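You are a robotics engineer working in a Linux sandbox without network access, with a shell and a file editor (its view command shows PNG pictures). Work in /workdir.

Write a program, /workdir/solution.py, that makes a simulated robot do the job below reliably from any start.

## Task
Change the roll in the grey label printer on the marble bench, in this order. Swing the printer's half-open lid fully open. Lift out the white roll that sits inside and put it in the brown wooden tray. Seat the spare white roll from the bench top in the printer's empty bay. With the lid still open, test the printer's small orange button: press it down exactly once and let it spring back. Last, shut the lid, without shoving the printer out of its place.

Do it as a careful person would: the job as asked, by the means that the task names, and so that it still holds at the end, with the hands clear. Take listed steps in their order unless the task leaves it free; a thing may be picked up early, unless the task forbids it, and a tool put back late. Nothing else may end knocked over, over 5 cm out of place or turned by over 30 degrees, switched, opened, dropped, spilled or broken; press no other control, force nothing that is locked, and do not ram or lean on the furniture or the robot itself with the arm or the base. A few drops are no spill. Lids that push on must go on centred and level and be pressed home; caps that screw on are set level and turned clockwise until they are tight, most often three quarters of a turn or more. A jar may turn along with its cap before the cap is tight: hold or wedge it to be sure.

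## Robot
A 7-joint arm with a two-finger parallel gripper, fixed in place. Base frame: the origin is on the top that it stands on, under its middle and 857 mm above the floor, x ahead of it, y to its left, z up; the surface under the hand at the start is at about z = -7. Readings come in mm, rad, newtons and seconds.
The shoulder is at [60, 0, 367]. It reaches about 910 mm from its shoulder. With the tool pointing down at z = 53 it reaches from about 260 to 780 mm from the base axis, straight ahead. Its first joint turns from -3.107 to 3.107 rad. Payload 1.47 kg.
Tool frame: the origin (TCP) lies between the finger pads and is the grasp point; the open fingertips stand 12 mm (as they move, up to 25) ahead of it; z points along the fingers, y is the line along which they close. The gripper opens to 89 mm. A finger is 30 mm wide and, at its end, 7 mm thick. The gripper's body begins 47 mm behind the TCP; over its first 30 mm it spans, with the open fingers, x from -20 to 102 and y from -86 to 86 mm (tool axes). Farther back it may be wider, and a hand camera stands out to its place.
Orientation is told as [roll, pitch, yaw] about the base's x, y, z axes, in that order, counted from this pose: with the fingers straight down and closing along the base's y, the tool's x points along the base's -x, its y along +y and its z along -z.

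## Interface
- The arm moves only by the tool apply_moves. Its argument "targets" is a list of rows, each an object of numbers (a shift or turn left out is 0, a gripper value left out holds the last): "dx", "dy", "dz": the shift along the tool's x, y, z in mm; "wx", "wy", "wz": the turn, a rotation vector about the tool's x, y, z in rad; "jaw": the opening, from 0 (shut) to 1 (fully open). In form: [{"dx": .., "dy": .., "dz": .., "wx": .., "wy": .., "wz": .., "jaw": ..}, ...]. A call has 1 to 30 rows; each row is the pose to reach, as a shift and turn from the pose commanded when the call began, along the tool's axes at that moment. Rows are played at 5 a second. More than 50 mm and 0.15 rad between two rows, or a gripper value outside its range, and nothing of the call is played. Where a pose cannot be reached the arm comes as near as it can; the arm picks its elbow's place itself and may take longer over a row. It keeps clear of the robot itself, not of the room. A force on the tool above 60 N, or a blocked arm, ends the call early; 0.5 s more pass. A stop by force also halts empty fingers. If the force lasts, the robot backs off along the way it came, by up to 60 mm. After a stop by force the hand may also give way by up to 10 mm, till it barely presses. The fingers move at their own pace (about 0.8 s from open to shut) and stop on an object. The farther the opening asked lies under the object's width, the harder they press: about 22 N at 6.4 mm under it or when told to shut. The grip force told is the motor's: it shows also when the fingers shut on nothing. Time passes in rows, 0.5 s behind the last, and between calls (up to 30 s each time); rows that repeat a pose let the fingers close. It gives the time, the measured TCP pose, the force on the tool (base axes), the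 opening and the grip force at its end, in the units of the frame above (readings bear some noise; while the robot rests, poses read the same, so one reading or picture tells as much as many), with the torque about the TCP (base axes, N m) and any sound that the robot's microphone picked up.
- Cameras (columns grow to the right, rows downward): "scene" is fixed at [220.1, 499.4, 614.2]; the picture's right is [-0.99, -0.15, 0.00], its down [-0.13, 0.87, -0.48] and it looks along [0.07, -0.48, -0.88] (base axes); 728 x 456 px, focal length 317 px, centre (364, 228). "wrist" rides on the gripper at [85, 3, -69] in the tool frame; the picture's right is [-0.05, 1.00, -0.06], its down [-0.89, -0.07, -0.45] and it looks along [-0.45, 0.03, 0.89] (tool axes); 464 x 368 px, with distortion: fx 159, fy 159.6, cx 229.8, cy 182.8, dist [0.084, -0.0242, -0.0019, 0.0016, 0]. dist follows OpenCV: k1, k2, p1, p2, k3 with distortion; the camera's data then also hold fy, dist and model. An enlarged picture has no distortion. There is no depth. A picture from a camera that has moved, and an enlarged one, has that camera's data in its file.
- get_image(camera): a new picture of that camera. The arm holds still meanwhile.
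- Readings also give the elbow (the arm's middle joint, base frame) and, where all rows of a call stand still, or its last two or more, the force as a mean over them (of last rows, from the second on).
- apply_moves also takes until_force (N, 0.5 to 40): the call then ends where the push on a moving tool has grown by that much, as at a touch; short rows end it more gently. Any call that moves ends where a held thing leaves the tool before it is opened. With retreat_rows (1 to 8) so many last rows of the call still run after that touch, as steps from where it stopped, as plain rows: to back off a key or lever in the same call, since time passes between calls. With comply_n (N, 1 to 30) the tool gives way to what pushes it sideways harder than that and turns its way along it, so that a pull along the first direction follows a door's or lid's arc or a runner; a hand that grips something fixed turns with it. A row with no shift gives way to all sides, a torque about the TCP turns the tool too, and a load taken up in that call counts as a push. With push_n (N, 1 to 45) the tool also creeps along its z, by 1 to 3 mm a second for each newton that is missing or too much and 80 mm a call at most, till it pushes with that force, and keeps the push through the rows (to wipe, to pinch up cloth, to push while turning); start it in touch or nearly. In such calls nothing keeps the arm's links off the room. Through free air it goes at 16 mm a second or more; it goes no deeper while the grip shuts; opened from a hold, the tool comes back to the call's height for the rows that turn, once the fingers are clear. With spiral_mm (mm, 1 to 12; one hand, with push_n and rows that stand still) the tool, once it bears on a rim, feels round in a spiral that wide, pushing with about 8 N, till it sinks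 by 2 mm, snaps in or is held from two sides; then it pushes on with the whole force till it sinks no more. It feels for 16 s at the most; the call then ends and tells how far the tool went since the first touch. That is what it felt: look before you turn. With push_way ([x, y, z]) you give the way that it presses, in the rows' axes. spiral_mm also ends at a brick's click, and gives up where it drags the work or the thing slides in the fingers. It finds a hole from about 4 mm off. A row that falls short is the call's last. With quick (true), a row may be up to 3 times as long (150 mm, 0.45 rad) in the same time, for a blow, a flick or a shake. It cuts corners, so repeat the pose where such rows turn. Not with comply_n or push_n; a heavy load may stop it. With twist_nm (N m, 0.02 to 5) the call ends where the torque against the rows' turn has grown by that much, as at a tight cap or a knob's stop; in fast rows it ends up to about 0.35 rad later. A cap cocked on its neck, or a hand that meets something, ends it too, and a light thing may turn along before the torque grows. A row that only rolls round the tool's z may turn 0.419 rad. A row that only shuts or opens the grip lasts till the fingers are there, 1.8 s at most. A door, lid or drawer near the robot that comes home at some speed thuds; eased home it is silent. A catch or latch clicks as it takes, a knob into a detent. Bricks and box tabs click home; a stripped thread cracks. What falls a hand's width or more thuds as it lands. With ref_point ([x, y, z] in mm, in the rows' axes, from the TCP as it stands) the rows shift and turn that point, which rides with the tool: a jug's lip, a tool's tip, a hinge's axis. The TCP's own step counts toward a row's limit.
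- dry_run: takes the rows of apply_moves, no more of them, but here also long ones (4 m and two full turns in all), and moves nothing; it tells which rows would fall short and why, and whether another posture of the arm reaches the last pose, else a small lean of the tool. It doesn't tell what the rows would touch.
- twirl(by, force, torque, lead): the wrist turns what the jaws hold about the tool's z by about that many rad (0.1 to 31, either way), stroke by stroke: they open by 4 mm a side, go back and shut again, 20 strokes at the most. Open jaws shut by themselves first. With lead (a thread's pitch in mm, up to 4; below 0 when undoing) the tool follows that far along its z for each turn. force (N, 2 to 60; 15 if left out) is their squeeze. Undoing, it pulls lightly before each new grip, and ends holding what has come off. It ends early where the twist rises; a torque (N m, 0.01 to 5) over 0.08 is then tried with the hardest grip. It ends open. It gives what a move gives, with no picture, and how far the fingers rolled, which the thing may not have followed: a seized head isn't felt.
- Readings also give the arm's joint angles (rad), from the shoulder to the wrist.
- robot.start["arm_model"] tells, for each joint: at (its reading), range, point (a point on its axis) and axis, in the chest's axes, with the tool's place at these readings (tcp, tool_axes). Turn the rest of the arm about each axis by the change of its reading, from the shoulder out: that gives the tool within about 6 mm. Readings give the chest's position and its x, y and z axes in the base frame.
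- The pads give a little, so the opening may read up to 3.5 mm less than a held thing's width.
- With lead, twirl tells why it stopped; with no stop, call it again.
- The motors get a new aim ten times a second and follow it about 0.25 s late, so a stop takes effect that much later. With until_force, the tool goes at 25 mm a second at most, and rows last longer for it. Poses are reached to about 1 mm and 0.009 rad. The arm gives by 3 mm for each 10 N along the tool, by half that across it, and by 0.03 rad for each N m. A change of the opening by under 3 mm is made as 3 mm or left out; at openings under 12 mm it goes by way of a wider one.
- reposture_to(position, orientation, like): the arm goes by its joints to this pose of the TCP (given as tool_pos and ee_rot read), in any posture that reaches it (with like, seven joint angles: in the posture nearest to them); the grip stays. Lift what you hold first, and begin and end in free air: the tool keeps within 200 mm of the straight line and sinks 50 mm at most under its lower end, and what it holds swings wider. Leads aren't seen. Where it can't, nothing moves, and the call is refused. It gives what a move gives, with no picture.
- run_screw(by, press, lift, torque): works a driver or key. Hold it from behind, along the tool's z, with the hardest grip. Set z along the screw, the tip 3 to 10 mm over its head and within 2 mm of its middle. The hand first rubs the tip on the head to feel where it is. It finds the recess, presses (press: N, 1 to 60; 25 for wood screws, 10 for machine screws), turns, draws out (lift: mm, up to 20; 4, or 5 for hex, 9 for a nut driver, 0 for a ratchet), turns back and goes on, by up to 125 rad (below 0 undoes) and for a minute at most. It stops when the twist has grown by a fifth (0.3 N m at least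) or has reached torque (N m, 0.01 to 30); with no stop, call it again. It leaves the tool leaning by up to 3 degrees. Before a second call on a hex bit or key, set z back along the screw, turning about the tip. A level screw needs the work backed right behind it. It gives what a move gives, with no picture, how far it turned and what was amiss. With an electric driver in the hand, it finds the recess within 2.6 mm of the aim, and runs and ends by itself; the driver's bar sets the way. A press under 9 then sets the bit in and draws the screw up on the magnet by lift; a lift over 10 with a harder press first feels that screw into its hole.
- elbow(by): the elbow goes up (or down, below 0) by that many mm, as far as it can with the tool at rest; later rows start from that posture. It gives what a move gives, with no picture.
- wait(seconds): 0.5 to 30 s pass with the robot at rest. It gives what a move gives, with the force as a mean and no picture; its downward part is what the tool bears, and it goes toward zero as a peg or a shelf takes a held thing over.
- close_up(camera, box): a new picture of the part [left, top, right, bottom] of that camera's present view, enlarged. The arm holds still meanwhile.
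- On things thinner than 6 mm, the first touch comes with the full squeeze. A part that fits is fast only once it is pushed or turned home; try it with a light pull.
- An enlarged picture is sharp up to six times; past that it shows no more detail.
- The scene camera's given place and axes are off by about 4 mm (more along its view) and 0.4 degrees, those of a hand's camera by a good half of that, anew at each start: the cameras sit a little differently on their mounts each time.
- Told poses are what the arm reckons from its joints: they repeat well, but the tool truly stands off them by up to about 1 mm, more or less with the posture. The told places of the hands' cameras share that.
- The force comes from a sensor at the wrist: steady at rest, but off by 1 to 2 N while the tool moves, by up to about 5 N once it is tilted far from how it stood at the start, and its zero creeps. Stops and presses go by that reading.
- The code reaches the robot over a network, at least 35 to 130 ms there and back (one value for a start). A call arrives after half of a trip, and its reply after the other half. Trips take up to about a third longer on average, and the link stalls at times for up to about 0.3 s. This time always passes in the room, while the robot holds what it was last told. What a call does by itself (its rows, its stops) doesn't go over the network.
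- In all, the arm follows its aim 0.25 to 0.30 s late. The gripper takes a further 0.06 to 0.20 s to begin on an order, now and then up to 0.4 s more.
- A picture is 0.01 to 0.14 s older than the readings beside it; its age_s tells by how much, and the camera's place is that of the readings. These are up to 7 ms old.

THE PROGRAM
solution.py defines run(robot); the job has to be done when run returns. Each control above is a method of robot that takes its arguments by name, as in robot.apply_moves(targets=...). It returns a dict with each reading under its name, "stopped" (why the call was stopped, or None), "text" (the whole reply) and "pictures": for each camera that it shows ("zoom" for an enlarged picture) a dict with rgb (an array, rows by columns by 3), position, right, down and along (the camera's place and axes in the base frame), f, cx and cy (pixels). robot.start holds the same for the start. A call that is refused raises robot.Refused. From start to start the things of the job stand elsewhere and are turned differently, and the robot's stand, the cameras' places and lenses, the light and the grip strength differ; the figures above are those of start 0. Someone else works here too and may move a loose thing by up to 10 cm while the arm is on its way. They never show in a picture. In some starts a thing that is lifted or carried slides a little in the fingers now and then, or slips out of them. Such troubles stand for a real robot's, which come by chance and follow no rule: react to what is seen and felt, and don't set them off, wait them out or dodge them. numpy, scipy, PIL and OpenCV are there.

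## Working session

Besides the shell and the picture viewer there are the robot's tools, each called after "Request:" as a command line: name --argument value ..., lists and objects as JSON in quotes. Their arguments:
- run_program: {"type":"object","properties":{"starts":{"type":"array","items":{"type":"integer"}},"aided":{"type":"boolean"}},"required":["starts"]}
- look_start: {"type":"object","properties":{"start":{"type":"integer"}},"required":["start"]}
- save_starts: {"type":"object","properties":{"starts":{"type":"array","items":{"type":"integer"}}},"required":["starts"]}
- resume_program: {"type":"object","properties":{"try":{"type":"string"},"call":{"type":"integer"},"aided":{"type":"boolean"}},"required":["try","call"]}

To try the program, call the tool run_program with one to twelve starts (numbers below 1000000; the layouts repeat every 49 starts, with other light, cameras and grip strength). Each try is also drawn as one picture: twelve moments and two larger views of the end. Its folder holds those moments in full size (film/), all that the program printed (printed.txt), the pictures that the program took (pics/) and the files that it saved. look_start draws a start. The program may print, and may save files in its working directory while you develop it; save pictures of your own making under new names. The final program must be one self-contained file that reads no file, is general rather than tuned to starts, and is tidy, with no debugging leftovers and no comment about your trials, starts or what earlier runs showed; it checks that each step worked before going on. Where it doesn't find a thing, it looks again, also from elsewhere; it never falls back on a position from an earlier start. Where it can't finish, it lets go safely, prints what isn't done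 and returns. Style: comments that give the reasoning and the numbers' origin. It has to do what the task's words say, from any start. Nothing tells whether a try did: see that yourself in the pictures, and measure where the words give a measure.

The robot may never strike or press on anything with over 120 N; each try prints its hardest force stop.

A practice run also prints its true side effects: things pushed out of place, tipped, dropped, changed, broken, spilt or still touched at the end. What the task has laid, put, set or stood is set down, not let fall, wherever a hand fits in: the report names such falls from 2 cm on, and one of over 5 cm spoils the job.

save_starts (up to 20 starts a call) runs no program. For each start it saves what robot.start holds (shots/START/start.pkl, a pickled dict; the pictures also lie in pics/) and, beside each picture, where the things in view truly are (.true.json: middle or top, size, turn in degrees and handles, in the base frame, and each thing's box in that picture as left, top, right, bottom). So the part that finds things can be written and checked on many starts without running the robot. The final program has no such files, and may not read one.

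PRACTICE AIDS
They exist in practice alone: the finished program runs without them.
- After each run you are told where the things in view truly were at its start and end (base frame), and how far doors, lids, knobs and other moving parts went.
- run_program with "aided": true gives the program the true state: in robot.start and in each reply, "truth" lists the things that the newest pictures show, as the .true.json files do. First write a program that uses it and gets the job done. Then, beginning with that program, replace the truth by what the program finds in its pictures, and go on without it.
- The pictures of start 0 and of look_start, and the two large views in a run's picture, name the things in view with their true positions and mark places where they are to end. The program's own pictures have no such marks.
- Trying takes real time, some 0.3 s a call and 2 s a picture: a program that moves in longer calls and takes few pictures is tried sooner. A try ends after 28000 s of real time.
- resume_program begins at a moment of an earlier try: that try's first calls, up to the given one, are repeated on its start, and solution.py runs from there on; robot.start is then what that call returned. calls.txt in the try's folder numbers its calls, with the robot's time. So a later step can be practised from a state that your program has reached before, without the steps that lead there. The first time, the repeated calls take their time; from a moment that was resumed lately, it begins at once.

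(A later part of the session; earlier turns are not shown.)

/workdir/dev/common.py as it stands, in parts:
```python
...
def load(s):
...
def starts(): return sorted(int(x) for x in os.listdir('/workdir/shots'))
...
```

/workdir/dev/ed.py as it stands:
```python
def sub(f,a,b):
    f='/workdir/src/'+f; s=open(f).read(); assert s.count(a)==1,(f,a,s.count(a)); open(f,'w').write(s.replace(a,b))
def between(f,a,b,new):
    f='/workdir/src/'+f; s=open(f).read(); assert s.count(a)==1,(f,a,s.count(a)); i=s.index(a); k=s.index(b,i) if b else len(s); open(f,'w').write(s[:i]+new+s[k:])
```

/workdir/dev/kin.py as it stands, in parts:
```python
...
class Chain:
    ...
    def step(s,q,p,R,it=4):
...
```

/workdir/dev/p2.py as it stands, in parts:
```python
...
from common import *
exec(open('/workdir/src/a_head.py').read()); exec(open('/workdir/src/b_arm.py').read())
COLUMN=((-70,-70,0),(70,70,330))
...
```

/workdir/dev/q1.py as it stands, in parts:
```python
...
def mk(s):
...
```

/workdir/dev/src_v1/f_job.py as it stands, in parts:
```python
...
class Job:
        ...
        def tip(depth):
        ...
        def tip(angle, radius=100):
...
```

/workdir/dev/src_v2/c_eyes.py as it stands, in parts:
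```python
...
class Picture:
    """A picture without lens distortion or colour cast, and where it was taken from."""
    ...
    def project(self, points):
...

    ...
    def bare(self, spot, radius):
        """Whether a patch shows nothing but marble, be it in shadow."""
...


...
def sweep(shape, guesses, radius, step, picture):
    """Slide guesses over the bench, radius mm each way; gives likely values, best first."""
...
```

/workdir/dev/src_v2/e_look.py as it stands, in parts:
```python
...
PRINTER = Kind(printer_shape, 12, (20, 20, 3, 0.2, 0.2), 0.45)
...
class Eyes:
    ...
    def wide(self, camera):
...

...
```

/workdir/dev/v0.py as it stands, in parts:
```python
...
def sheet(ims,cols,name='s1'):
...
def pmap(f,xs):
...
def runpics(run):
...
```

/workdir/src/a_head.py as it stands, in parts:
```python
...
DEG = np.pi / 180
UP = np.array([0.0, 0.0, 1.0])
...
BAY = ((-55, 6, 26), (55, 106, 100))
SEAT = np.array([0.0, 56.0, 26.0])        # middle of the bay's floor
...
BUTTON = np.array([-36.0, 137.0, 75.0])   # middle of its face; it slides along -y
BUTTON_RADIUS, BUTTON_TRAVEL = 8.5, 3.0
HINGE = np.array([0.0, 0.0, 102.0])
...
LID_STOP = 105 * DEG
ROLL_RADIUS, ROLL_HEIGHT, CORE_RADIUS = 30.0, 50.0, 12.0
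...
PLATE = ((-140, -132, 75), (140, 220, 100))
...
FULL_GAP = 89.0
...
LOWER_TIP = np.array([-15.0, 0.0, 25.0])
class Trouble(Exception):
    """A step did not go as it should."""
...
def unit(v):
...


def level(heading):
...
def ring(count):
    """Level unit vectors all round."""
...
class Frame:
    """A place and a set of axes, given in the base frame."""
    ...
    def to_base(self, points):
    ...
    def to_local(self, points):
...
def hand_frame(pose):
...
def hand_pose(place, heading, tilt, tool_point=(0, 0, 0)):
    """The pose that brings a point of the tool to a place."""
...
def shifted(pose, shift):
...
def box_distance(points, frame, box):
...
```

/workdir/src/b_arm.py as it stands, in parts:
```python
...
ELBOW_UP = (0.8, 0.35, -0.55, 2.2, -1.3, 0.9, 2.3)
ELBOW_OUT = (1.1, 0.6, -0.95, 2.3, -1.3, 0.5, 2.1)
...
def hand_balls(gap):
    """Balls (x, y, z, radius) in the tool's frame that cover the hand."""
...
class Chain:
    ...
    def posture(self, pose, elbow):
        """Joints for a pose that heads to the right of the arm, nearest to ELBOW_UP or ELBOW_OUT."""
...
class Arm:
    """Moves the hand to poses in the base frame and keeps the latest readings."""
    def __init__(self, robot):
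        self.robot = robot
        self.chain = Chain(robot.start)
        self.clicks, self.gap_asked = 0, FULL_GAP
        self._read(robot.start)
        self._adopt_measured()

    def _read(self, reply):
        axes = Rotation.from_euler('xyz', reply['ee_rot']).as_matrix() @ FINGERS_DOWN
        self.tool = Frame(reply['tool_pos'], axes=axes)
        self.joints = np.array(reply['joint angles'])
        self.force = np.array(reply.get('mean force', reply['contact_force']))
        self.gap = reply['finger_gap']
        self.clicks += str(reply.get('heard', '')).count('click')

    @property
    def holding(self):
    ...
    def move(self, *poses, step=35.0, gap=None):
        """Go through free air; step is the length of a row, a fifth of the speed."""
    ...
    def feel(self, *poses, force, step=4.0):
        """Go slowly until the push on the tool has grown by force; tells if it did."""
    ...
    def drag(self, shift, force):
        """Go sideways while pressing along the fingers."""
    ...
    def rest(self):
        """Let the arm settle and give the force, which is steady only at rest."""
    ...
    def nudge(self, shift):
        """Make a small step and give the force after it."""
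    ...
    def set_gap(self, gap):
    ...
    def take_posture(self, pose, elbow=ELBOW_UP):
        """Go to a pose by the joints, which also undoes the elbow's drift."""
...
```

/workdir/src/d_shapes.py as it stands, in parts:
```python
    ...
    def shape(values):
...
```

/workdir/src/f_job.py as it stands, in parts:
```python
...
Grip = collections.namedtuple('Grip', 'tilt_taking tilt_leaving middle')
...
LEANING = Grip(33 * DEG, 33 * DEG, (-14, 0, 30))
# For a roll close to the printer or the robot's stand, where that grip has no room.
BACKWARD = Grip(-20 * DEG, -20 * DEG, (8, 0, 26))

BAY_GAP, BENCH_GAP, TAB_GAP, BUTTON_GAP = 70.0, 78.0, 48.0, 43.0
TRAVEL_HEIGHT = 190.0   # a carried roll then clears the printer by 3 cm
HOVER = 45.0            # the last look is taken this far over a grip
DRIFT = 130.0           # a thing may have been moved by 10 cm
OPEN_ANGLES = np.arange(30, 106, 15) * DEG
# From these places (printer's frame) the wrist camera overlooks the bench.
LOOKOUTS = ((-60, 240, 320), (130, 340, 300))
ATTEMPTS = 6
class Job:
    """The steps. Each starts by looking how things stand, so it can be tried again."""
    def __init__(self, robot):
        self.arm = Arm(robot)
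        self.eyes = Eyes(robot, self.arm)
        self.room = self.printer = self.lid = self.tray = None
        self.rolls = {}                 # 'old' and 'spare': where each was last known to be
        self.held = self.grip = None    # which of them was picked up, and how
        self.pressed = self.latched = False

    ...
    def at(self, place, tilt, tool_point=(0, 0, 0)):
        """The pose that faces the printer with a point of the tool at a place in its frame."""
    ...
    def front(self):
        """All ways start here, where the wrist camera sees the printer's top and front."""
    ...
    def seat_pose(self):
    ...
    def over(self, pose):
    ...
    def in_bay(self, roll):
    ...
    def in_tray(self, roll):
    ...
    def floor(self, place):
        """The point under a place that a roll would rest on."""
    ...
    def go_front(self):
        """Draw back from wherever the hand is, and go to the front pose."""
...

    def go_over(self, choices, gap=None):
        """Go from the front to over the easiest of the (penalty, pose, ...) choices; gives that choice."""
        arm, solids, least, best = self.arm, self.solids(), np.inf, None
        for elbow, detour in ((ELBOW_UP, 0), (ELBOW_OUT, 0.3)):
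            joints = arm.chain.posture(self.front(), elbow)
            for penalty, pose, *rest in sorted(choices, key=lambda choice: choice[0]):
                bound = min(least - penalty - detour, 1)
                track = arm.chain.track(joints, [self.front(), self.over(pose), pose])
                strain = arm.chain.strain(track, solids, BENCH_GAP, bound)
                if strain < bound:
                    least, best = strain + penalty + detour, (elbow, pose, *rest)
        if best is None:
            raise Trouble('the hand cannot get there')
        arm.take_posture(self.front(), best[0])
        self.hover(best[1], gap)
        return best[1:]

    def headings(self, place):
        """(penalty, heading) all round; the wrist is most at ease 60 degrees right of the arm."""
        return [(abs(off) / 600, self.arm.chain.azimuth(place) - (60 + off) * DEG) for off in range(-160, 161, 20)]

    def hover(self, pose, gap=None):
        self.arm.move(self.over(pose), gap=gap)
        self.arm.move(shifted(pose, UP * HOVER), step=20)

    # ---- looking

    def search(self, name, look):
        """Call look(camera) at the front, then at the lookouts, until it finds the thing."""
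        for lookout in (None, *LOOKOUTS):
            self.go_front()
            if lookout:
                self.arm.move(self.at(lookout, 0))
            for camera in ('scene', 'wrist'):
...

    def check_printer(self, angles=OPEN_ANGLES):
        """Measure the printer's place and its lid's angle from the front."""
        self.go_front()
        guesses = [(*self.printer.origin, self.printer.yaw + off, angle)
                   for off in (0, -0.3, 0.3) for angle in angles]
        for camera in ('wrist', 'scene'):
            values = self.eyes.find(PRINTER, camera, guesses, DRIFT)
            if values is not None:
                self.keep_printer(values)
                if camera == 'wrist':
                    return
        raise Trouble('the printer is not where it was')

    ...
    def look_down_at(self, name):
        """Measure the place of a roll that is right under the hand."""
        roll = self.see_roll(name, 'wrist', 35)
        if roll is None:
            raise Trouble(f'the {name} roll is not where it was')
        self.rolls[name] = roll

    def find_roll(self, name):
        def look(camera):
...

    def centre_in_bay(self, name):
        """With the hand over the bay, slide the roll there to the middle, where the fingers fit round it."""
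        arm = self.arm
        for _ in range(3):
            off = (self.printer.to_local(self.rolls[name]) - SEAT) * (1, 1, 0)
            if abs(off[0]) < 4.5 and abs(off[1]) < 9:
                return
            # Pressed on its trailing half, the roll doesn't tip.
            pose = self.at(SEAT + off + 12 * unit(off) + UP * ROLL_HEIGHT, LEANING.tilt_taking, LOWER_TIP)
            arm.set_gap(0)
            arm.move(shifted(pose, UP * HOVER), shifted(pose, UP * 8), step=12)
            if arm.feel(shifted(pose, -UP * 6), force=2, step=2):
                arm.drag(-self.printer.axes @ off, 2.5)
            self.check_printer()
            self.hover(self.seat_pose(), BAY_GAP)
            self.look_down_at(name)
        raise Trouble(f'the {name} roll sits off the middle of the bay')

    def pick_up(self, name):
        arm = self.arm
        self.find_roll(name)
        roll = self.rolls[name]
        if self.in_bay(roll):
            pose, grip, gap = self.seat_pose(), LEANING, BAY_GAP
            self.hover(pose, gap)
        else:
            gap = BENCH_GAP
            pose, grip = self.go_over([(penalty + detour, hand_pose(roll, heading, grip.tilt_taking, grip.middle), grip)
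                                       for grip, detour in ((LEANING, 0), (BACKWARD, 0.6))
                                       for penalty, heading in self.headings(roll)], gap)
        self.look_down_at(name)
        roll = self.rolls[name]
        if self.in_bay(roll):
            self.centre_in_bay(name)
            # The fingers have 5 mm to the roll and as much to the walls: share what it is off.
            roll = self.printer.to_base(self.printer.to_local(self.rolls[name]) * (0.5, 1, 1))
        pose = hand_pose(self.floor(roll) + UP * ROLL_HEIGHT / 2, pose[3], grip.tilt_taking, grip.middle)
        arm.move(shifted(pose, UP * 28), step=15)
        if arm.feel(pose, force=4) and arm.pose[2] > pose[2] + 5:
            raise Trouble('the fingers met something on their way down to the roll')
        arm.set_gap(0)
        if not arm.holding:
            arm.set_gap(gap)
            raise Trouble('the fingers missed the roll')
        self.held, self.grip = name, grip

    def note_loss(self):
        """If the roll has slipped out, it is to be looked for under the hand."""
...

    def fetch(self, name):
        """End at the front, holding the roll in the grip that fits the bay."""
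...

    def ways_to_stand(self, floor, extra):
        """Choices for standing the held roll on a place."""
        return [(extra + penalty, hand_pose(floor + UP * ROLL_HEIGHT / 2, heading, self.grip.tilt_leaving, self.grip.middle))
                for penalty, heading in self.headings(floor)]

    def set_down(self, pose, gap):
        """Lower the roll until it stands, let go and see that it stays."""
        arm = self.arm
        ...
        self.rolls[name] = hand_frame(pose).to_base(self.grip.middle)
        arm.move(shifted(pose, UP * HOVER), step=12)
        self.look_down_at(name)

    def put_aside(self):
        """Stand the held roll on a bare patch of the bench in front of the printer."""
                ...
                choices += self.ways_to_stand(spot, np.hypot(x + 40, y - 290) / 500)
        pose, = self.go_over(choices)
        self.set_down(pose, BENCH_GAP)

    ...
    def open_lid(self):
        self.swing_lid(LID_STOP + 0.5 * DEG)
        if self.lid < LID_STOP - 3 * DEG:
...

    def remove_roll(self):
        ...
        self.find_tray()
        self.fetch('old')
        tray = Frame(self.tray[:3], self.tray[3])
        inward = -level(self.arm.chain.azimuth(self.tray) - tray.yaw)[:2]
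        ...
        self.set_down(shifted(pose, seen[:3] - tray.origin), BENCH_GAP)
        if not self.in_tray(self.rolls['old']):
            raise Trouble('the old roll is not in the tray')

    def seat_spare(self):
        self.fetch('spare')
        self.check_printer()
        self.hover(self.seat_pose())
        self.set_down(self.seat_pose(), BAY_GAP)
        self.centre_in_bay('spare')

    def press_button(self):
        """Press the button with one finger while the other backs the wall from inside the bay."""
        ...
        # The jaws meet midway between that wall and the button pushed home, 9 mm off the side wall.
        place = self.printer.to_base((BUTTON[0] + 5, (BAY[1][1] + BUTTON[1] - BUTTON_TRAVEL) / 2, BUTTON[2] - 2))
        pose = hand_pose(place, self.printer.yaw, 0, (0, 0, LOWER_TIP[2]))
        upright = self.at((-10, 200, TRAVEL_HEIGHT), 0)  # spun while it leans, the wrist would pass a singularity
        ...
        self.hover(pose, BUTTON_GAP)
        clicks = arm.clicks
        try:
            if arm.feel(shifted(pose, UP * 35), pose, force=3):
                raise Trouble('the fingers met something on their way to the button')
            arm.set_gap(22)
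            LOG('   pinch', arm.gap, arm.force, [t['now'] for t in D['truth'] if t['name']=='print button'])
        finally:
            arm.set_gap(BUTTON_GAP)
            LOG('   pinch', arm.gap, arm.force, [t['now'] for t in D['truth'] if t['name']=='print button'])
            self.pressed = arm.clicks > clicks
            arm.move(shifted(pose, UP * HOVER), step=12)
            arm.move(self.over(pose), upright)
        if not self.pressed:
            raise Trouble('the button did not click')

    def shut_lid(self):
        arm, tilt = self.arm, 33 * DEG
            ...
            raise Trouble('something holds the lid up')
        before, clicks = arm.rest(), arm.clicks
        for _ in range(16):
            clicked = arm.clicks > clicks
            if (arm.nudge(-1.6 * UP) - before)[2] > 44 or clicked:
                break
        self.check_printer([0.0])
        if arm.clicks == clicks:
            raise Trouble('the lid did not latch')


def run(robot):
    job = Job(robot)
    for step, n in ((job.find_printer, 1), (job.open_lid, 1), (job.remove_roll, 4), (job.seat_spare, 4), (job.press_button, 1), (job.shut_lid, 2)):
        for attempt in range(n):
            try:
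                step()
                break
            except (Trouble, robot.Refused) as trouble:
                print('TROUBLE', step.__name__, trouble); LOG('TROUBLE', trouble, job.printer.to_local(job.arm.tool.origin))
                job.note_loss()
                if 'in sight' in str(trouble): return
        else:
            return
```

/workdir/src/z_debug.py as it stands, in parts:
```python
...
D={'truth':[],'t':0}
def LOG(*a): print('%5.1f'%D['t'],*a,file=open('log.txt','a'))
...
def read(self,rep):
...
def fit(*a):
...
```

```bash
cd /workdir/dev && cat > q8.py <<'E'
from q1 import *
np.set_printoptions(precision=0, suppress=True, linewidth=200)
for s in starts():
    j,sp,tr=mk(s)
    print(s,sp,'P',j.printer.to_local(sp),'plate %.0f'%box_distance(np.r_[sp[:2],80],Frame(),PLATE),'base in P',j.printer.to_local((0,0,0))[:2],'tray',j.printer.to_local(tr[:3])[:2])
E
python3 q8.py; cd ..; grep -h "tr roll" runs/*/log.txt | head -0; for d in runs/0{09,10,11,12,13,15}*; do echo $d $(grep -c TROUBLE $d/log.txt); grep TROUBLE $d/log.txt | cut -c1-110; done
```

```text
0 [619. 280.  18.] P [154. 237.  25.] plate 483 base in P [-502.  413.] tray [186. 474.]
1 [ 416. -174.   22.] P [-119.  226.   25.] plate 279 base in P [-525.  421.] tray [358. 381.]
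2 [195. 260.  24.] P [-140.  431.   25.] plate 68 base in P [-460.  374.] tray [169. 372.]
3 [173. 316.  25.] P [-154.  515.   25.] plate 102 base in P [-503.  425.] tray [175. 211.]
4 [292. 352.  16.] P [-16. 449.  25.] plate 201 base in P [-469.  393.] tray [206. 458.]
5 [327.  56.  19.] P [-241.  199.   25.] plate 187 base in P [-518.  382.] tray [ 71. 467.]
6 [252. 108.  18.] P [-260.  300.   25.] plate 112 base in P [-506.  420.] tray [220. 418.]
7 [370.  26.  24.] P [-198.  171.   25.] plate 230 base in P [-486.  404.] tray [119. 336.]
8 [345.  34.  22.] P [-176.  199.   25.] plate 205 base in P [-458.  400.] tray [324. 400.]
9 [292. 141.  18.] P [-214.  354.   25.] plate 152 base in P [-525.  445.] tray [303. 437.]
10 [189. 220.  24.] P [-215.  403.   25.] plate 49 base in P [-502.  362.] tray [303. 398.]
11 [278. 406.  17.] P [ -2. 494.  25.] plate 232 base in P [-484.  394.] tray [183. 385.]
12 [ 534. -111.   19.] P [ 57. 259.  25.] plate 394 base in P [-473.  388.] tray [224. 425.]
13 [295. 458.  22.] P [  3. 445.  25.] plate 284 base in P [-538.  384.] tray [277. 355.]
14 [407. 333.  18.] P [ -5. 418.  25.] plate 290 base in P [-531.  424.] tray [295. 418.]
15 [236. 220.  16.] P [-191.  401.   25.] plate 96 base in P [-513.  381.] tray [191. 250.]
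16 [217. 197.  22.] P [-194.  386.   25.] plate 77 base in P [-486.  369.] tray [325. 427.]
17 [333. 339.  16.] P [-44. 410.  25.] plate 227 base in P [-519.  438.] tray [302. 376.]
18 [438. 250.  24.] P [ -4. 275.  25.] plate 300 base in P [-477.  447.] tray [294. 401.]
19 [189. 205.  17.] P [-247.  393.   25.] plate 49 base in P [-526.  391.] tray [214. 416.]
20 [344. 112.  21.] P [-170.  252.   25.] plate 204 base in P [-499.  403.] tray [ 58. 389.]
21 [368.  99.  24.] P [-180.  165.   25.] plate 228 base in P [-487.  390.] tray [195. 374.]
22 [362.  55.  17.] P [-204.  187.   25.] plate 222 base in P [-492.  413.] tray [131. 372.]
23 [331. 517.  16.] P [112. 496.  25.] plate 353 base in P [-495.  405.] tray [321. 397.]
24 [362. 107.  24.] P [-191.  268.   25.] plate 222 base in P [-528.  438.] tray [202. 253.]
25 [491.  20.  22.] P [-18. 362.  25.] plate 351 base in P [-510.  368.] tray [166. 457.]
26 [192. 290.  23.] P [-185.  399.   25.] plate 87 base in P [-531.  360.] tray [ 29. 357.]
27 [455.  17.  19.] P [-116.  141.   25.] plate 315 base in P [-451.  450.] tray [189. 462.]
28 [274. 324.  19.] P [-51. 425.  25.] plate 170 base in P [-473.  381.] tray [152. 399.]
29 [299.  48.  21.] P [-208.  178.   25.] plate 159 base in P [-442.  369.] tray [127. 399.]
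30 [ 235. -478.   17.] P [ -3. 252.  25.] plate 359 base in P [-498.  449.] tray [384. 387.]
31 [397.  33.  19.] P [-194.  210.   25.] plate 257 base in P [-520.  440.] tray [ 56. 457.]
32 [ 238. -141.   21.] P [-226.  255.   25.] plate 98 base in P [-448.  419.] tray [315. 410.]
33 [339. 355.  16.] P [-27. 434.  25.] plate 240 base in P [-515.  379.] tray [331. 432.]
34 [218. -58.  17.] P [-257.  423.   25.] plate 78 base in P [-464.  332.] tray [393. 458.]
35 [631. 251.  15.] P [110. 159.  25.] plate 492 base in P [-510.  436.] tray [337. 402.]
36 [495. 281.  16.] P [ 22. 270.  25.] plate 360 base in P [-528.  420.] tray [284. 372.]
37 [365. 254.  23.] P [-79. 381.  25.] plate 228 base in P [-520.  437.] tray [133. 456.]
38 [366. 180.  17.] P [-145.  197.   25.] plate 226 base in P [-518.  361.] tray [339. 464.]
runs/009_start19 0
runs/009_start32 0
runs/010_start19 3
 77.7 TROUBLE the tray is not where it was
 97.6 TROUBLE the tray is not where it was
117.3 TROUBLE the tray is not where it was
runs/010_start22 3
 63.6 TROUBLE stopped in row 6: the held thing left the tool; the commanded pose is now the measured one
 97.2 TROUBLE the tray is not where it was
115.5 TROUBLE the tray is not where it was
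runs/011_start19 0
runs/011_start22 2
101.4 TROUBLE the spare roll is not where it was
188.5 TROUBLE the lid jammed
runs/012_start19
runs/013_start16 4
 67.0 TROUBLE stopped in row 5: the held thing left the tool; the commanded pose is now the measured one [ -1.
 84.9 TROUBLE the fingers met something on their way down to the roll [ -7.4  62.2 110.9]
103.2 TROUBLE the fingers met something on their way down to the roll [ -7.1  62.2 110.8]
121.3 TROUBLE the fingers met something on their way down to the roll [ -7.1  61.7 110.6]
runs/013_start22 1
114.8 TROUBLE stopped in row 5: the held thing left the tool; the commanded pose is now the measured one [-203
runs/013_start27 1
112.7 TROUBLE the spare roll is not where it was [-107.8  144.1   96.5]
runs/013_start34 0
runs/013_start6 0
runs/013_start8 2
115.8 TROUBLE the fingers missed the roll [-174.6  203.3   56.4]
137.8 TROUBLE stopped in row 6: the held thing left the tool; the commanded pose is now the measured one [-169
runs/015_start16 4
109.8 TROUBLE the spare roll is not where it was [-194.1  386.4   96.4]
135.3 TROUBLE stopped in row 1: the arm was blocked (forearm on something outside); the commanded pose is now 
138.0 TROUBLE stopped in row 6: the arm was blocked (forearm on something outside); the commanded pose is now 
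139.9 TROUBLE stopped in row 3: the arm was blocked (forearm on something outside); the commanded pose is now 
runs/015_start34 0grep: runs/012_start19/log.txt: No such file or directory
grep: runs/012_start19/log.txt: No such file or directory
```

```bash
cd /workdir; ls runs/015_start16/pics | grep png | tr '\n' ' '; python3 -c "
import cv2,numpy as np
a=cv2.imread('runs/015_start16/pics/116_scene.png'); b=cv2.imread('runs/015_start16/pics/125_wrist.png'); b=cv2.resize(b,None,fx=a.shape[0]/b.shape[0],fy=a.shape[0]/b.shape[0])
cv2.imwrite('pics/s1.png',np.hstack([a,b]))"
```

```text
000_scene.png 000_wrist.png 002_scene.png 003_zoom.png 009_wrist.png 013_wrist.png 014_zoom.png 040_wrist.png 041_zoom.png 047_scene.png 048_zoom.png 053_scene.png 054_zoom.png 059_scene.png 060_zoom.png 066_wrist.png 067_zoom.png 082_wrist.png 083_zoom.png 091_wrist.png 092_zoom.png 099_scene.png 100_zoom.png 108_wrist.png 116_scene.png 117_zoom.png 125_wrist.png 126_zoom.png 
```

View /workdir/pics/s1.png

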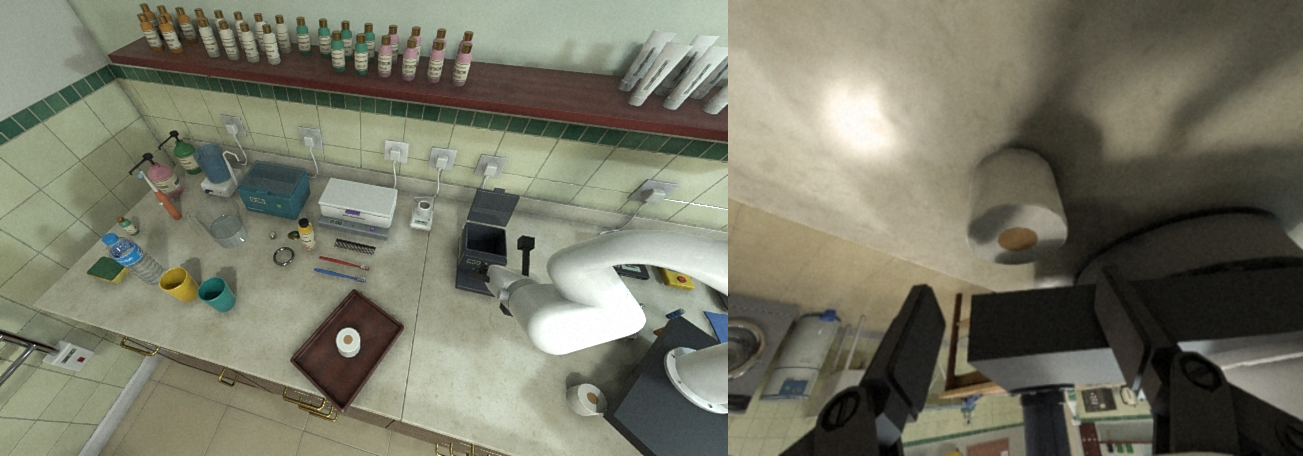

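```bash
cd /workdir/dev && python3 - <<'E'
from ed import *
between('f_job.py','    def go_over(self','    def headings','''    def go_over(self, choices, gap=None):
        """Take the easiest of the choices (penalty, poses, ...) and go over its first pose."""
        arm, solids, least, best = self.arm, self.solids(), np.inf, None
        for elbow, detour in ((ELBOW_UP, 0), (ELBOW_OUT, 0.3)):
            joints = arm.chain.posture(self.front(), elbow)
            for penalty, poses, *rest in sorted(choices, key=lambda choice: choice[0]):
                bound = min(least - penalty - detour, 1)
                track = arm.chain.track(joints, [self.front(), self.over(poses[0]), *poses])
                strain = arm.chain.strain(track, solids, BENCH_GAP, bound)
                if strain < bound:
                    least, best = strain + penalty + detour, (elbow, poses, *rest)
        if best is None:
            raise Trouble('the hand cannot get there')
        arm.take_posture(self.front(), best[0])
        self.hover(best[1][0], gap)
        return best[1:]

''')
between('f_job.py','    def pick_up(self','    def note_loss','''    def ways_to_take(self, roll):
        """Choices for a roll on the bench. One under the robot's plate is drawn out before it is lifted."""
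        for grip, detour in ((LEANING, 0), (BACKWARD, 0.6), (FAR_BACKWARD, 1.0)):
            for penalty, heading in self.headings(roll):
                pose = hand_pose(roll, heading, grip.tilt_taking, grip.middle)
                for length in (0, 30, 60):
                    out = -np.sign(grip.tilt_taking) * level(heading) * length
                    if box_distance((*(roll + out)[:2], PLATE[0][2]), Frame(), PLATE) > ROLL_RADIUS + 15:
                        yield penalty + detour + length / 400, [shifted(pose, out), pose], grip
                        break

    def pick_up(self, name):
        arm = self.arm
        self.find_roll(name)
        if self.in_bay(self.rolls[name]):
            entry, pose, grip, gap = self.seat_pose(), self.seat_pose(), LEANING, BAY_GAP
            self.hover(entry, gap)
        else:
            gap = BENCH_GAP
            (entry, pose), grip = self.go_over(list(self.ways_to_take(self.rolls[name])), gap)
        self.look_down_at(name)
        roll, out = self.rolls[name], (entry - pose)[:3]
        if self.in_bay(roll):
            self.centre_in_bay(name)
            # The fingers have 5 mm to the roll and as much to the walls: share what it is off.
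            roll = self.printer.to_base(self.printer.to_local(self.rolls[name]) * (0.5, 1, 1))
        pose = hand_pose(self.floor(roll) + UP * ROLL_HEIGHT / 2, pose[3], grip.tilt_taking, grip.middle)
        balls = hand_balls(gap)
        if (box_distance(hand_frame(pose).to_base(balls[:, :3]), Frame(), PLATE) < balls[:, 3] + 2).any():
            raise Trouble(f"the {name} roll is too far under the robot's plate")
        arm.move(shifted(pose, out + UP * 28), step=15)
        if arm.feel(shifted(pose, out), pose, force=4) and np.linalg.norm((arm.pose - pose)[:3]) > 5:
            raise Trouble('the fingers met something on their way to the roll')
        arm.set_gap(0)
        if arm.holding:
            self.held, self.grip = name, grip
        else:
            arm.set_gap(gap)
        if out.any():
            arm.move(shifted(pose, UP * 4), shifted(pose, out + UP * 8), step=12)
        if not arm.holding:
            raise Trouble('the fingers missed the roll')

''')
sub('f_job.py','''BACKWARD = Grip(-20 * DEG, -20 * DEG, (8, 0, 26))
''','''BACKWARD = Grip(-20 * DEG, -20 * DEG, (8, 0, 26))
FAR_BACKWARD = Grip(-35 * DEG, -35 * DEG, (10, 0, 28))
''')
sub('f_job.py','''        return [(extra + penalty, hand_pose(floor + UP * ROLL_HEIGHT / 2, heading, self.grip.tilt_leaving, self.grip.middle))
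''','''        return [(extra + penalty, [hand_pose(floor + UP * ROLL_HEIGHT / 2, heading, self.grip.tilt_leaving, self.grip.middle)])
''')
s=open('../src/f_job.py').read().replace("pose, = self.go_over(choices)","(pose,), = self.go_over(choices)").replace('LID_STOP + 0.5 * DEG','LID_STOP + 1.5 * DEG'); open('../src/f_job.py','w').write(s)
E
cat > q9.py <<'E'
from q1 import *
np.set_printoptions(precision=0, suppress=True, linewidth=200)
def one(s):
    j,sp,tr=mk(s); rng=np.random.default_rng(s); out=[]
    j.arm.take_posture=lambda p,e=ELBOW_UP: None; j.hover=lambda *a:None
    for k in range(16):
        roll=sp+level(k*np.pi/8)*rng.uniform(50,100)
        if np.hypot(*roll[:2])<170 or box_distance(roll,j.printer,((-60,0,0),(60,191,100)))<32 or box_distance(roll,Frame(tr[:3],tr[3]),((-tr[4],-tr[5],0),(tr[4],tr[5],100)))<32: continue
        try:
            (e,p),g=j.go_over(list(j.ways_to_take(roll))); out.append((s,round(g[0]/DEG),round(np.linalg.norm(e-p)),roll,j.printer.to_local(roll)))
        except Trouble: out.append((s,None,None,roll,j.printer.to_local(roll)))
    return out
R_=sum(pmap(one,starts()),[])
print(collections.Counter((r[1],r[2]) for r in R_))
for r in R_:
    if r[1] in (None,-35): print(*r)
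E
time python3 q9.py
```

```text
Counter({(33, 0): 515, (-20, 0): 21, (-20, 30): 12, (None, None): 6, (33, 30): 5, (-35, 60): 4, (-20, 60): 4, (-35, 30): 2, (-35, 0): 1, (33, 60): 1})
2 -35 60 [118. 228.  24.] [-217.  460.   25.]
2 -35 60 [140. 205.  24.] [-218.  428.   25.]
10 -35 60 [118. 220.  24.] [-268.  450.   25.]
10 None None [ 99. 183.  24.] [-307.  434.   25.]
10 None None [124. 155.  24.] [-306.  397.   25.]
15 -35 60 [145. 182.  16.] [-285.  430.   25.]
16 None None [134. 163.  22.] [-280.  411.   25.]
19 None None [123. 205.  17.] [-292.  441.   25.]
19 None None [100. 168.  17.] [-334.  433.   25.]
19 None None [121. 137.  17.] [-344.  396.   25.]
19 -35 30 [162. 139.  17.] [-315.  368.   25.]
19 -35 0 [189. 135.  17.] [-299.  345.   25.]
34 -35 30 [184.  25.  17.] [-336.  466.   25.]
real	0m46.123s
user	1m29.259s
sys	0m0.126s
```

```bash
cd /workdir/dev && cat > q10.py <<'E'
from q1 import *
np.set_printoptions(precision=0, suppress=True, linewidth=200)
for s in starts():
    j,sp,tr=mk(s); d,th=load(s); L=[]
    for t in th:
        if 'centre' in t and not t['name'].startswith(('label','print','amenity')) and -15<t['centre'][2]<150:
            c=np.array(t['centre']); L.append((round(np.linalg.norm((c-sp)[:2])),t['name'][-12:],int(2*(c[2]-j.printer.origin[2])),j.printer.to_local(c)[:2]))
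    L.sort(key=lambda x:x[0]); 
    if L and L[0][0]<230: print(s,j.printer.to_local(sp)[:2],*[ '%d %s h%d %s;'%l for l in L[:3] if l[0]<230])
E
python3 q10.py
```

```text
7 [-198.  171.] 155 jasmine soap h18 [-349.  205.]; 175 ampoo bottle h78 [-358.  100.];
15 [-191.  401.] 199 jasmine soap h20 [-307.  239.];
20 [-170.  252.] 135 jasmine soap h16 [-275.  166.]; 217 ampoo bottle h84 [-302.   80.];
29 [-208.  178.] 84 jasmine soap h16 [-286.  207.]; 116 ampoo bottle h80 [-282.   89.];
32 [-226.  255.] 200 ampoo bottle h88 [-331.   84.];
```

```bash
cd /workdir/dev && cat > q11.py <<'E'
from q1 import *
ims=[]
for s in (5,29,21,27,35,7,22,32,34,8,31,6):
    j,sp,tr=mk(s); d,th=load(s); p=Picture(d['pictures']['scene']); u=p.project(sp)
    im=cv2.getRectSubPix(np.ascontiguousarray(d['pictures']['scene']['rgb'][:,:,::-1]),(200,200),tuple(map(float,u))); im=cv2.resize(im,(340,340),interpolation=cv2.INTER_CUBIC)
    for q in p.project(sp-25*UP+ring(40)*130): cv2.circle(im,tuple(((q-u+100)*1.7).astype(int)),1,(0,0,255),-1)
    cv2.putText(im,str(s),(5,20),0,.7,(0,255,255),2); ims.append(im)
sheet(ims,4)
E
python3 q11.py
```

```text
(no output)
```

View /workdir/pics/s1.png

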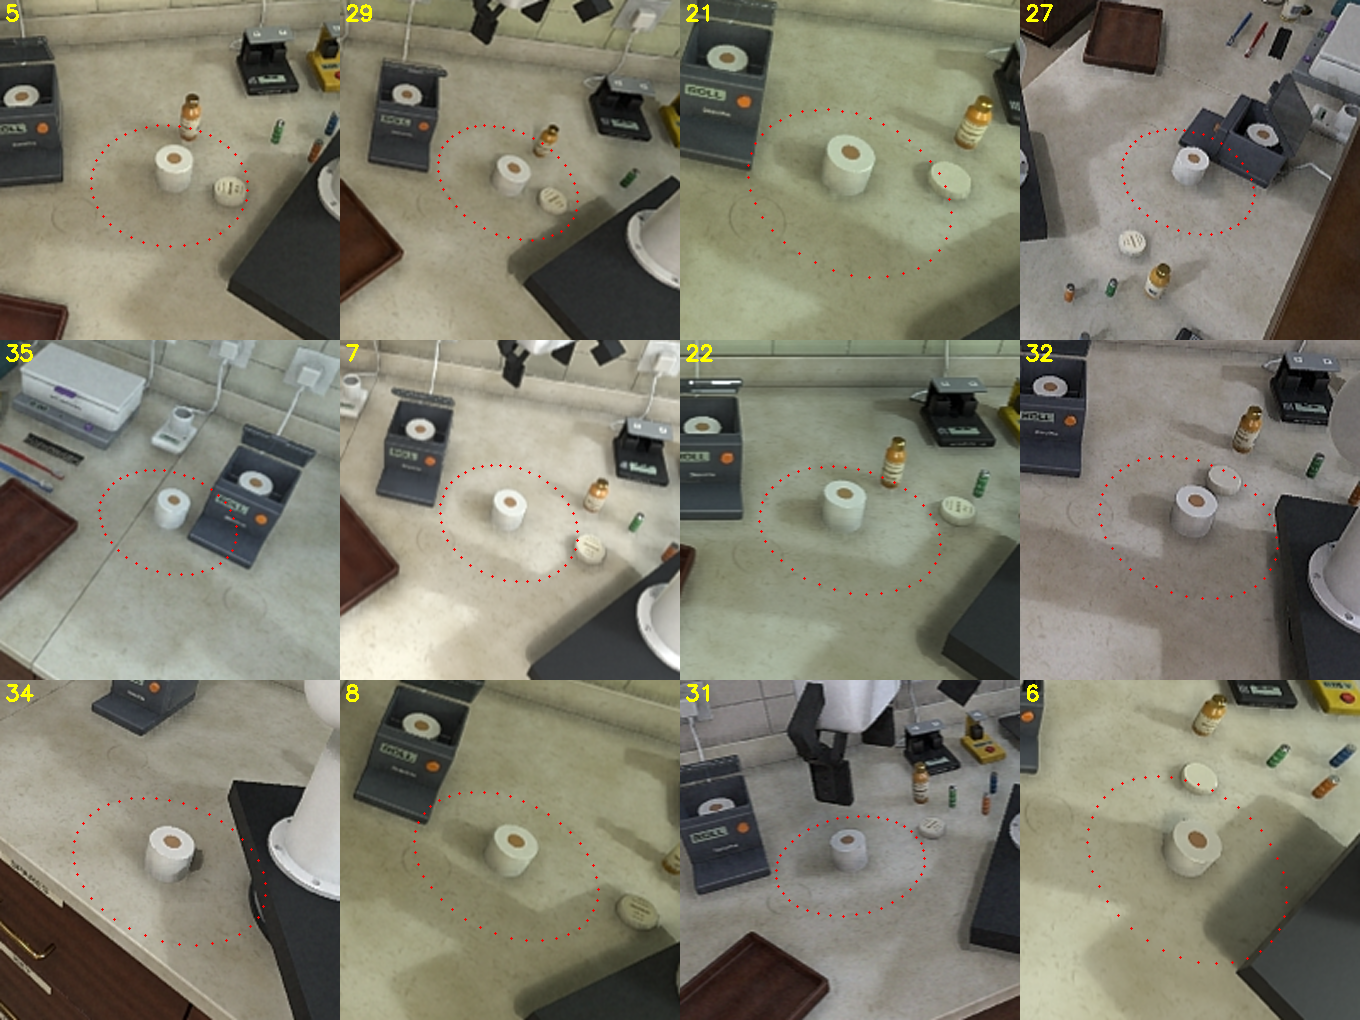

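```bash
cd /workdir/dev && python3 - <<'E'
from ed import *
between('f_job.py','    def ways_to_take(self','    def note_loss','''    def ways_to_take(self, roll):
        """Choices for a roll on the bench. One under the robot's plate is drawn out before it is lifted."""
        picture, balls = self.eyes.wide('scene'), hand_balls(BENCH_GAP)
        for grip, detour in ((LEANING, 0), (BACKWARD, 0.6), (FAR_BACKWARD, 1.0)):
            for penalty, heading in self.headings(roll):
                pose = hand_pose(roll, heading, grip.tilt_taking, grip.middle)
                # What hangs lower than the small things round it should have bare marble under it.
                for ball, radius in zip(hand_frame(pose).to_base(balls[:, :3]), balls[:, 3]):
                    spot = np.r_[ball[:2], self.printer.origin[2]]
                    if ball[2] - radius < spot[2] + CLUTTER_HEIGHT and not picture.bare(spot, radius + 5):
                        penalty += 0.08
                for length in (0, 30, 60):
                    out = -np.sign(grip.tilt_taking) * level(heading) * length
                    if box_distance((*(roll + out)[:2], PLATE[0][2]), Frame(), PLATE) > ROLL_RADIUS + 15:
                        yield penalty + detour + length / 400, [shifted(pose, out), pose], grip
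                        break

    def pick_up(self, name):
        arm = self.arm
        if self.in_bay(self.rolls[name]):
            grip, gap, out, heading = LEANING, BAY_GAP, np.zeros(3), self.seat_pose()[3]
            self.centre_in_bay(name)
            # The fingers have 5 mm to the roll and as much to the walls: share what it is off.
            roll = self.printer.to_base(self.printer.to_local(self.rolls[name]) * (0.5, 1, 1))
        else:
            (entry, pose), grip = self.go_over(list(self.ways_to_take(self.rolls[name])), BENCH_GAP)
            gap, out, heading = BENCH_GAP, (entry - pose)[:3], pose[3]
            roll = self.look_down_at(name)
        pose = hand_pose(self.floor(roll) + UP * ROLL_HEIGHT / 2, heading, grip.tilt_taking, grip.middle)
        balls = hand_balls(gap)
        if (box_distance(hand_frame(pose).to_base(balls[:, :3]), Frame(), PLATE) < balls[:, 3] + 2).any():
            raise Trouble(f"the {name} roll is too far under the robot's plate")
        arm.move(shifted(pose, out + UP * 28), step=15)
        try:
            if arm.feel(shifted(pose, out), pose, force=4) and np.linalg.norm((arm.pose - pose)[:3]) > 5:
                raise Trouble('the fingers met something on their way to the roll')
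            arm.set_gap(0)
            if not arm.holding:
                arm.set_gap(gap)
                raise Trouble('the fingers missed the roll')
            self.held, self.grip = name, grip
        finally:
            if out.any():
                arm.move(shifted(arm.pose, UP * 4), shifted(pose, out + UP * (arm.pose[2] - pose[2] + 8)), step=12)

''')
sub('f_job.py','''            raise Trouble(f'the {name} roll is not where it was')
        self.rolls[name] = roll
''','''            raise Trouble(f'the {name} roll is not where it was')
        self.rolls[name] = roll
        return roll
''')
between('f_job.py','    def centre_in_bay(self','    def ways_to_take','''    def centre_in_bay(self, name):
        """Look into the bay and, if need be, slide the roll to its middle, where the fingers fit round it."""
        arm = self.arm
        for _ in range(4):
            self.hover(self.seat_pose(), BAY_GAP)
            off = (self.printer.to_local(self.look_down_at(name)) - SEAT) * (1, 1, 0)
            if abs(off[0]) < 4.5 and abs(off[1]) < 9:
                return
            # Pressed on its trailing half, the roll doesn't tip.
            pose = self.at(SEAT + off + 12 * unit(off) + UP * ROLL_HEIGHT, LEANING.tilt_taking, LOWER_TIP)
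            arm.set_gap(0)
            arm.move(shifted(pose, UP * HOVER), shifted(pose, UP * 8), step=12)
            if arm.feel(shifted(pose, -UP * 6), force=2, step=2):
                arm.drag(-self.printer.axes @ off, 2.5)
            self.check_printer()
        raise Trouble(f'the {name} roll sits off the middle of the bay')

''')
between('f_job.py','    def hover(self','    # ---- looking','''    def hover(self, pose, gap=None):
        """Go to just over a pose, by way of the travel height unless the hand is there already."""
        if np.linalg.norm((self.arm.pose - pose)[:2]) > 5:
            self.arm.move(self.over(pose), gap=gap)
        self.arm.move(shifted(pose, UP * HOVER), step=20)

''')
between('f_job.py','    def fetch(self','    def ways_to_stand','''    def fetch(self, name, is_home):
        """Bring a roll to the front in the grip that fits the bay; gives False if it is home already."""
        for _ in range(3):
            if not self.arm.holding:
                self.find_roll(name)
                if is_home(self.rolls[name]):
                    return False
                self.pick_up(name)
            self.go_front()
            if self.grip is LEANING:
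                return True
            self.put_aside()
        raise Trouble(f'there is no room for a good grip on the {name} roll')

''')
sub('f_job.py','''        arm.move(shifted(pose, UP * HOVER), step=12)
        self.look_down_at(name)
''','''        arm.move(shifted(pose, UP * HOVER), step=12)
''')
sub('f_job.py','Lower the roll until it stands, let go and see that it stays.','Lower the roll until it stands, let go and draw the fingers off it.')
sub('f_job.py','''        self.fetch('old')
''','''        if not self.fetch('old', self.in_tray):
            return
''')
sub('f_job.py',"if not self.in_tray(self.rolls['old']):","if not self.in_tray(self.look_down_at('old')):")
between('f_job.py','    def seat_spare(self','    def press_button','''    def seat_spare(self):
        if self.fetch('spare', self.in_bay):
            self.check_printer()
            self.hover(self.seat_pose())
            self.set_down(self.seat_pose(), BAY_GAP)
        self.centre_in_bay('spare')

''')
between('f_job.py','        clicks = arm.clicks\n        try:','    def shut_lid','''        clicks = arm.clicks
        try:
            if arm.feel(pose, force=3):
                raise Trouble('the fingers met something on their way to the button')
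            arm.set_gap(pinched - 6)
            self.pressed = abs(arm.gap - pinched) < 1.5
        finally:
            arm.set_gap(BUTTON_GAP)
            self.pressed |= arm.clicks > clicks
            arm.move(shifted(pose, UP * HOVER), step=12)
            arm.move(self.over(pose), upright)
        if not self.pressed:
            raise Trouble('the button did not go down')

''')
sub('f_job.py','''        place = self.printer.to_base((BUTTON[0] + 5, (BAY[1][1] + BUTTON[1] - BUTTON_TRAVEL) / 2, BUTTON[2] - 2))
''','''        pinched = BUTTON[1] - BUTTON_TRAVEL - BAY[1][1]
        place = self.printer.to_base((BUTTON[0] + 5, BAY[1][1] + pinched / 2, BUTTON[2] - 2))
''')
between('f_job.py','        before, clicks = arm.rest(), arm.clicks','','''        before, clicks = arm.rest(), arm.clicks
        for _ in range(24):
            self.latched |= arm.clicks > clicks  # one step more takes it home
            if (arm.nudge(-1.6 * UP) - before)[2] > 44 or self.latched:
                break
        self.check_printer()
        if not self.latched or self.lid > 4 * DEG:
            self.latched = False
            raise Trouble('the lid did not latch')

    # ---- trying and giving up

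    def attempt(self, step, times=ATTEMPTS):
        """Try a step, with a fresh look at the printer after each trouble; tells if it got done."""
        for number in range(times):
            if self.arm.blocked:  # more tries would only lean on the same thing again
                break
            try:
                if number and self.found:
                    self.check_printer()
                step()
                return True
            except (Trouble, self.arm.robot.Refused) as trouble:
                print(f'{step.__name__}: {trouble}')
                self.note_loss()
        return False

    def lower_and_open(self):
        if self.arm.feel(shifted(self.arm.pose, -UP * TRAVEL_HEIGHT), force=3):
            self.arm.set_gap(BAY_GAP)
            self.arm.move(shifted(self.arm.pose, -HOVER * self.arm.tool.axes[:, 2]), step=12)

    def let_go(self):
        """Stand a held roll down, right under the hand if nowhere else, and draw back."""
        if self.arm.holding:
            self.attempt(self.put_aside, 1)
        if self.arm.holding:
            self.arm.blocked = False
            self.attempt(self.lower_and_open, 1)
        elif self.found:
            self.attempt(self.go_front, 1)


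def run(robot):
    job = Job(robot)
    steps = [(job.find_printer, 'finding the printer'),
             (job.open_lid, 'opening the lid'),
             (job.remove_roll, 'putting the old roll in the tray'),
             (job.seat_spare, 'seating the spare roll'),
             (job.press_button, 'testing the button'),
             (job.shut_lid, 'shutting the lid')]
    while steps and job.attempt(steps[0][0]):
        steps.pop(0)
    if steps:
        job.let_go()
        print('Not done: ' + ', '.join(words for _, words in steps) + '.')
    else:
        print('The roll is changed, the button tested and the lid shut.')
''')
sub('f_job.py','self.pressed = self.latched = False','self.found = self.pressed = self.latched = False')
sub('f_job.py','''        self.check_printer()
        self.room = self.printer
''','''        self.check_printer()
        self.room, self.found = self.printer, True
''')
sub('f_job.py','OPEN_ANGLES = np.arange(30, 106, 15) * DEG\n','')
sub('f_job.py','def check_printer(self, angles=OPEN_ANGLES):','def check_printer(self):')
sub('f_job.py','for angle in angles]\n        for camera','for angle in np.linspace(0, LID_STOP, 8)]\n        for camera')
sub('b_arm.py','self.clicks, self.gap_asked = 0, FULL_GAP','self.clicks, self.gap_asked, self.blocked = 0, FULL_GAP, False')
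sub('b_arm.py',""".count('click')
""",""".count('click')
        self.blocked |= 'blocked' in (reply.get('stopped') or '')
""")
s=open('../src/z_debug.py').read()
s+='''_nl=Job.note_loss
def nl(self):
    import sys; LOG('TROUBLE',sys.exc_info()[1],self.printer and self.printer.to_local(self.arm.tool.origin),self.arm.joints); _nl(self)
Job.note_loss=nl
_sg=Arm.set_gap
def sg(self,gap):
    _sg(self,gap)
    if gap==22: LOG('   pinch',self.gap,self.force,[t['now'] for t in D['truth'] if t['name']=='print button'])
Arm.set_gap=sg
_go=Job.go_over
def go(self,*a):
    r=_go(self,*a); LOG('   over',[np.r_[p[:3],p[3:]/DEG] for p in r[0]],self.arm.joints); return r
Job.go_over=go
_pl=Arm.play
def pl(self,poses,*a,**k):
    q,p=self.joints,self.pose; r=_pl(self,poses,*a,**k)
    if not r and 'push_n' not in k:
        q=list(self.chain.track(q,[p,*poses]))[-1][0]
        if abs(q-self.joints).max()>.2: LOG('   DEVIATES',q,self.joints,self.pose)
    return r
Arm.play=pl
'''
open('../src/z_debug.py','w').write(s)
E
cat > v6.py <<'E'
from q1 import *
np.set_printoptions(precision=2, suppress=True, linewidth=200)
def one(run):
    out=[]
    for p,m in runpics(run):
        if m['tag']=='printer_shape' and 'wrist' in m['name']:
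            l=[t for t in m['truth'] if t['name']=='label printer lid']
            if not l: continue
            l=l[0]; o=np.array(l['pivot'])-HINGE; yaw=np.arctan2(l['axis'][1],l['axis'][0])
            g=[(*o,yaw+off,a) for off in (0,-.3,.3) for a in np.linspace(0,LID_STOP,8)]
            fits=sorted([fit(printer_shape,v,PRINTER.spread,[p],19) for v in sweep(printer_shape,g,DRIFT,12,p)[:16]],key=lambda x:-x[1])
            wrong=[(round(v[4]/DEG),round(x,2)) for v,x in fits if abs(v[4]/DEG-l['now'])>8]
            out.append('%s %s true %.0f best %.0f %.2f wrong %s'%(run,m['name'],l['now'],fits[0][0][4]/DEG,fits[0][1],' '.join('%d:%.2f'%w for w in wrong[:1])))
    return out
for o in pmap(one,sys.argv[1:]): print('\n'.join(o))
E
python3 v6.py 013_start{22,27,34,6,8} 015_start{16,34} 011_start19; cd ..; bash build.sh debug
```

```text
013_start22 011_wrist true 38 best 38 0.73 wrong -8:0.64
013_start22 015_wrist true 38 best 38 0.70 wrong -9:0.63
013_start22 040_wrist true 105 best 103 0.77 wrong -8:0.63
013_start22 146_wrist true 105 best 104 0.75 wrong 67:0.59
013_start22 165_wrist true 105 best 103 0.76 wrong 56:0.63
013_start22 193_wrist true 105 best 103 0.77 wrong -8:0.64
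013_start22 206_wrist true 55 best 55 0.76 wrong 102:0.69
013_start22 239_wrist true -0 best 1 0.75 wrong 10:0.65
013_start27 010_wrist true 45 best 45 0.92 wrong -8:0.79
013_start27 014_wrist true 45 best 45 0.90 wrong -7:0.76
013_start27 037_wrist true 105 best 104 0.86 wrong 92:0.77
013_start27 147_wrist true 105 best 104 0.80 wrong 92:0.73
013_start27 166_wrist true 105 best 104 0.87 wrong -6:0.79
013_start27 194_wrist true 105 best 104 0.86 wrong 91:0.79
013_start27 207_wrist true 55 best 55 0.90 wrong -6:0.77
013_start27 254_wrist true -0 best 1 0.88 wrong 22:0.69
013_start34 009_wrist true 52 best 54 0.83 wrong 101:0.82
013_start34 013_wrist true 52 best 53 0.82 wrong 101:0.82
013_start34 036_wrist true 105 best 105 0.83 wrong -8:0.71
013_start34 120_wrist true 105 best 105 0.81 wrong 82:0.74
013_start34 140_wrist true 105 best 105 0.84 wrong -8:0.72
013_start34 168_wrist true 105 best 104 0.82 wrong 76:0.74
013_start34 181_wrist true 56 best 56 0.83 wrong 104:0.76
013_start34 214_wrist true -0 best 0 0.84 wrong 8:0.76
013_start6 011_wrist true 53 best 53 0.79 wrong 91:0.73
013_start6 015_wrist true 53 best 53 0.78 wrong 91:0.73
013_start6 038_wrist true 105 best 104 0.80 wrong -8:0.67
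013_start6 119_wrist true 105 best 105 0.78 wrong -7:0.62
013_start6 139_wrist true 105 best 105 0.80 wrong -8:0.67
013_start6 167_wrist true 105 best 105 0.80 wrong 91:0.74
013_start6 180_wrist true 54 best 55 0.79 wrong 93:0.72
013_start6 213_wrist true -0 best 0 0.80 wrong 13:0.67
013_start8 011_wrist true 53 best 53 0.79 wrong 99:0.71
013_start8 015_wrist true 53 best 53 0.79 wrong 101:0.71
013_start8 038_wrist true 105 best 103 0.76 wrong 54:0.64
013_start8 166_wrist true 105 best 103 0.76 wrong 85:0.65
013_start8 185_wrist true 105 best 104 0.78 wrong 66:0.64
013_start8 212_wrist true 105 best 104 0.79 wrong 58:0.66
013_start8 225_wrist true 54 best 54 0.78 wrong 103:0.70
013_start8 255_wrist true -0 best 0 0.78 wrong 11:0.67
015_start16 009_wrist true 38 best 38 0.85 wrong -6:0.73
015_start16 013_wrist true 38 best 38 0.85 wrong -9:0.73
015_start16 040_wrist true 105 best 103 0.84 wrong -7:0.73
015_start34 009_wrist true 52 best 53 0.83 wrong 100:0.83
015_start34 014_wrist true 52 best 53 0.82 wrong 100:0.81
015_start34 040_wrist true 104 best 102 0.83 wrong 78:0.76
015_start34 124_wrist true 104 best 104 0.80 wrong -6:0.66
015_start34 144_wrist true 104 best 103 0.82 wrong -9:0.72
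015_start34 160_wrist true 104 best 103 0.82 wrong 75:0.75
015_start34 185_wrist true 36 best 36 0.73 wrong -7:0.70
015_start34 217_wrist true -0 best 0 0.87 wrong 10:0.76
011_start19 011_wrist true 42 best 42 0.80 wrong -8:0.66
011_start19 016_wrist true 42 best 42 0.81 wrong 89:0.65
011_start19 039_wrist true 105 best 104 0.77 wrong -8:0.63
011_start19 161_wrist true 105 best 105 0.76 wrong 76:0.61
011_start19 180_wrist true 105 best 105 0.76 wrong 51:0.63
011_start19 208_wrist true 105 best 104 0.77 wrong 51:0.65
011_start19 220_wrist true 55 best 55 0.78 wrong 104:0.69
011_start19 255_wrist true -0 best 0 0.75 wrong 9:0.66
```

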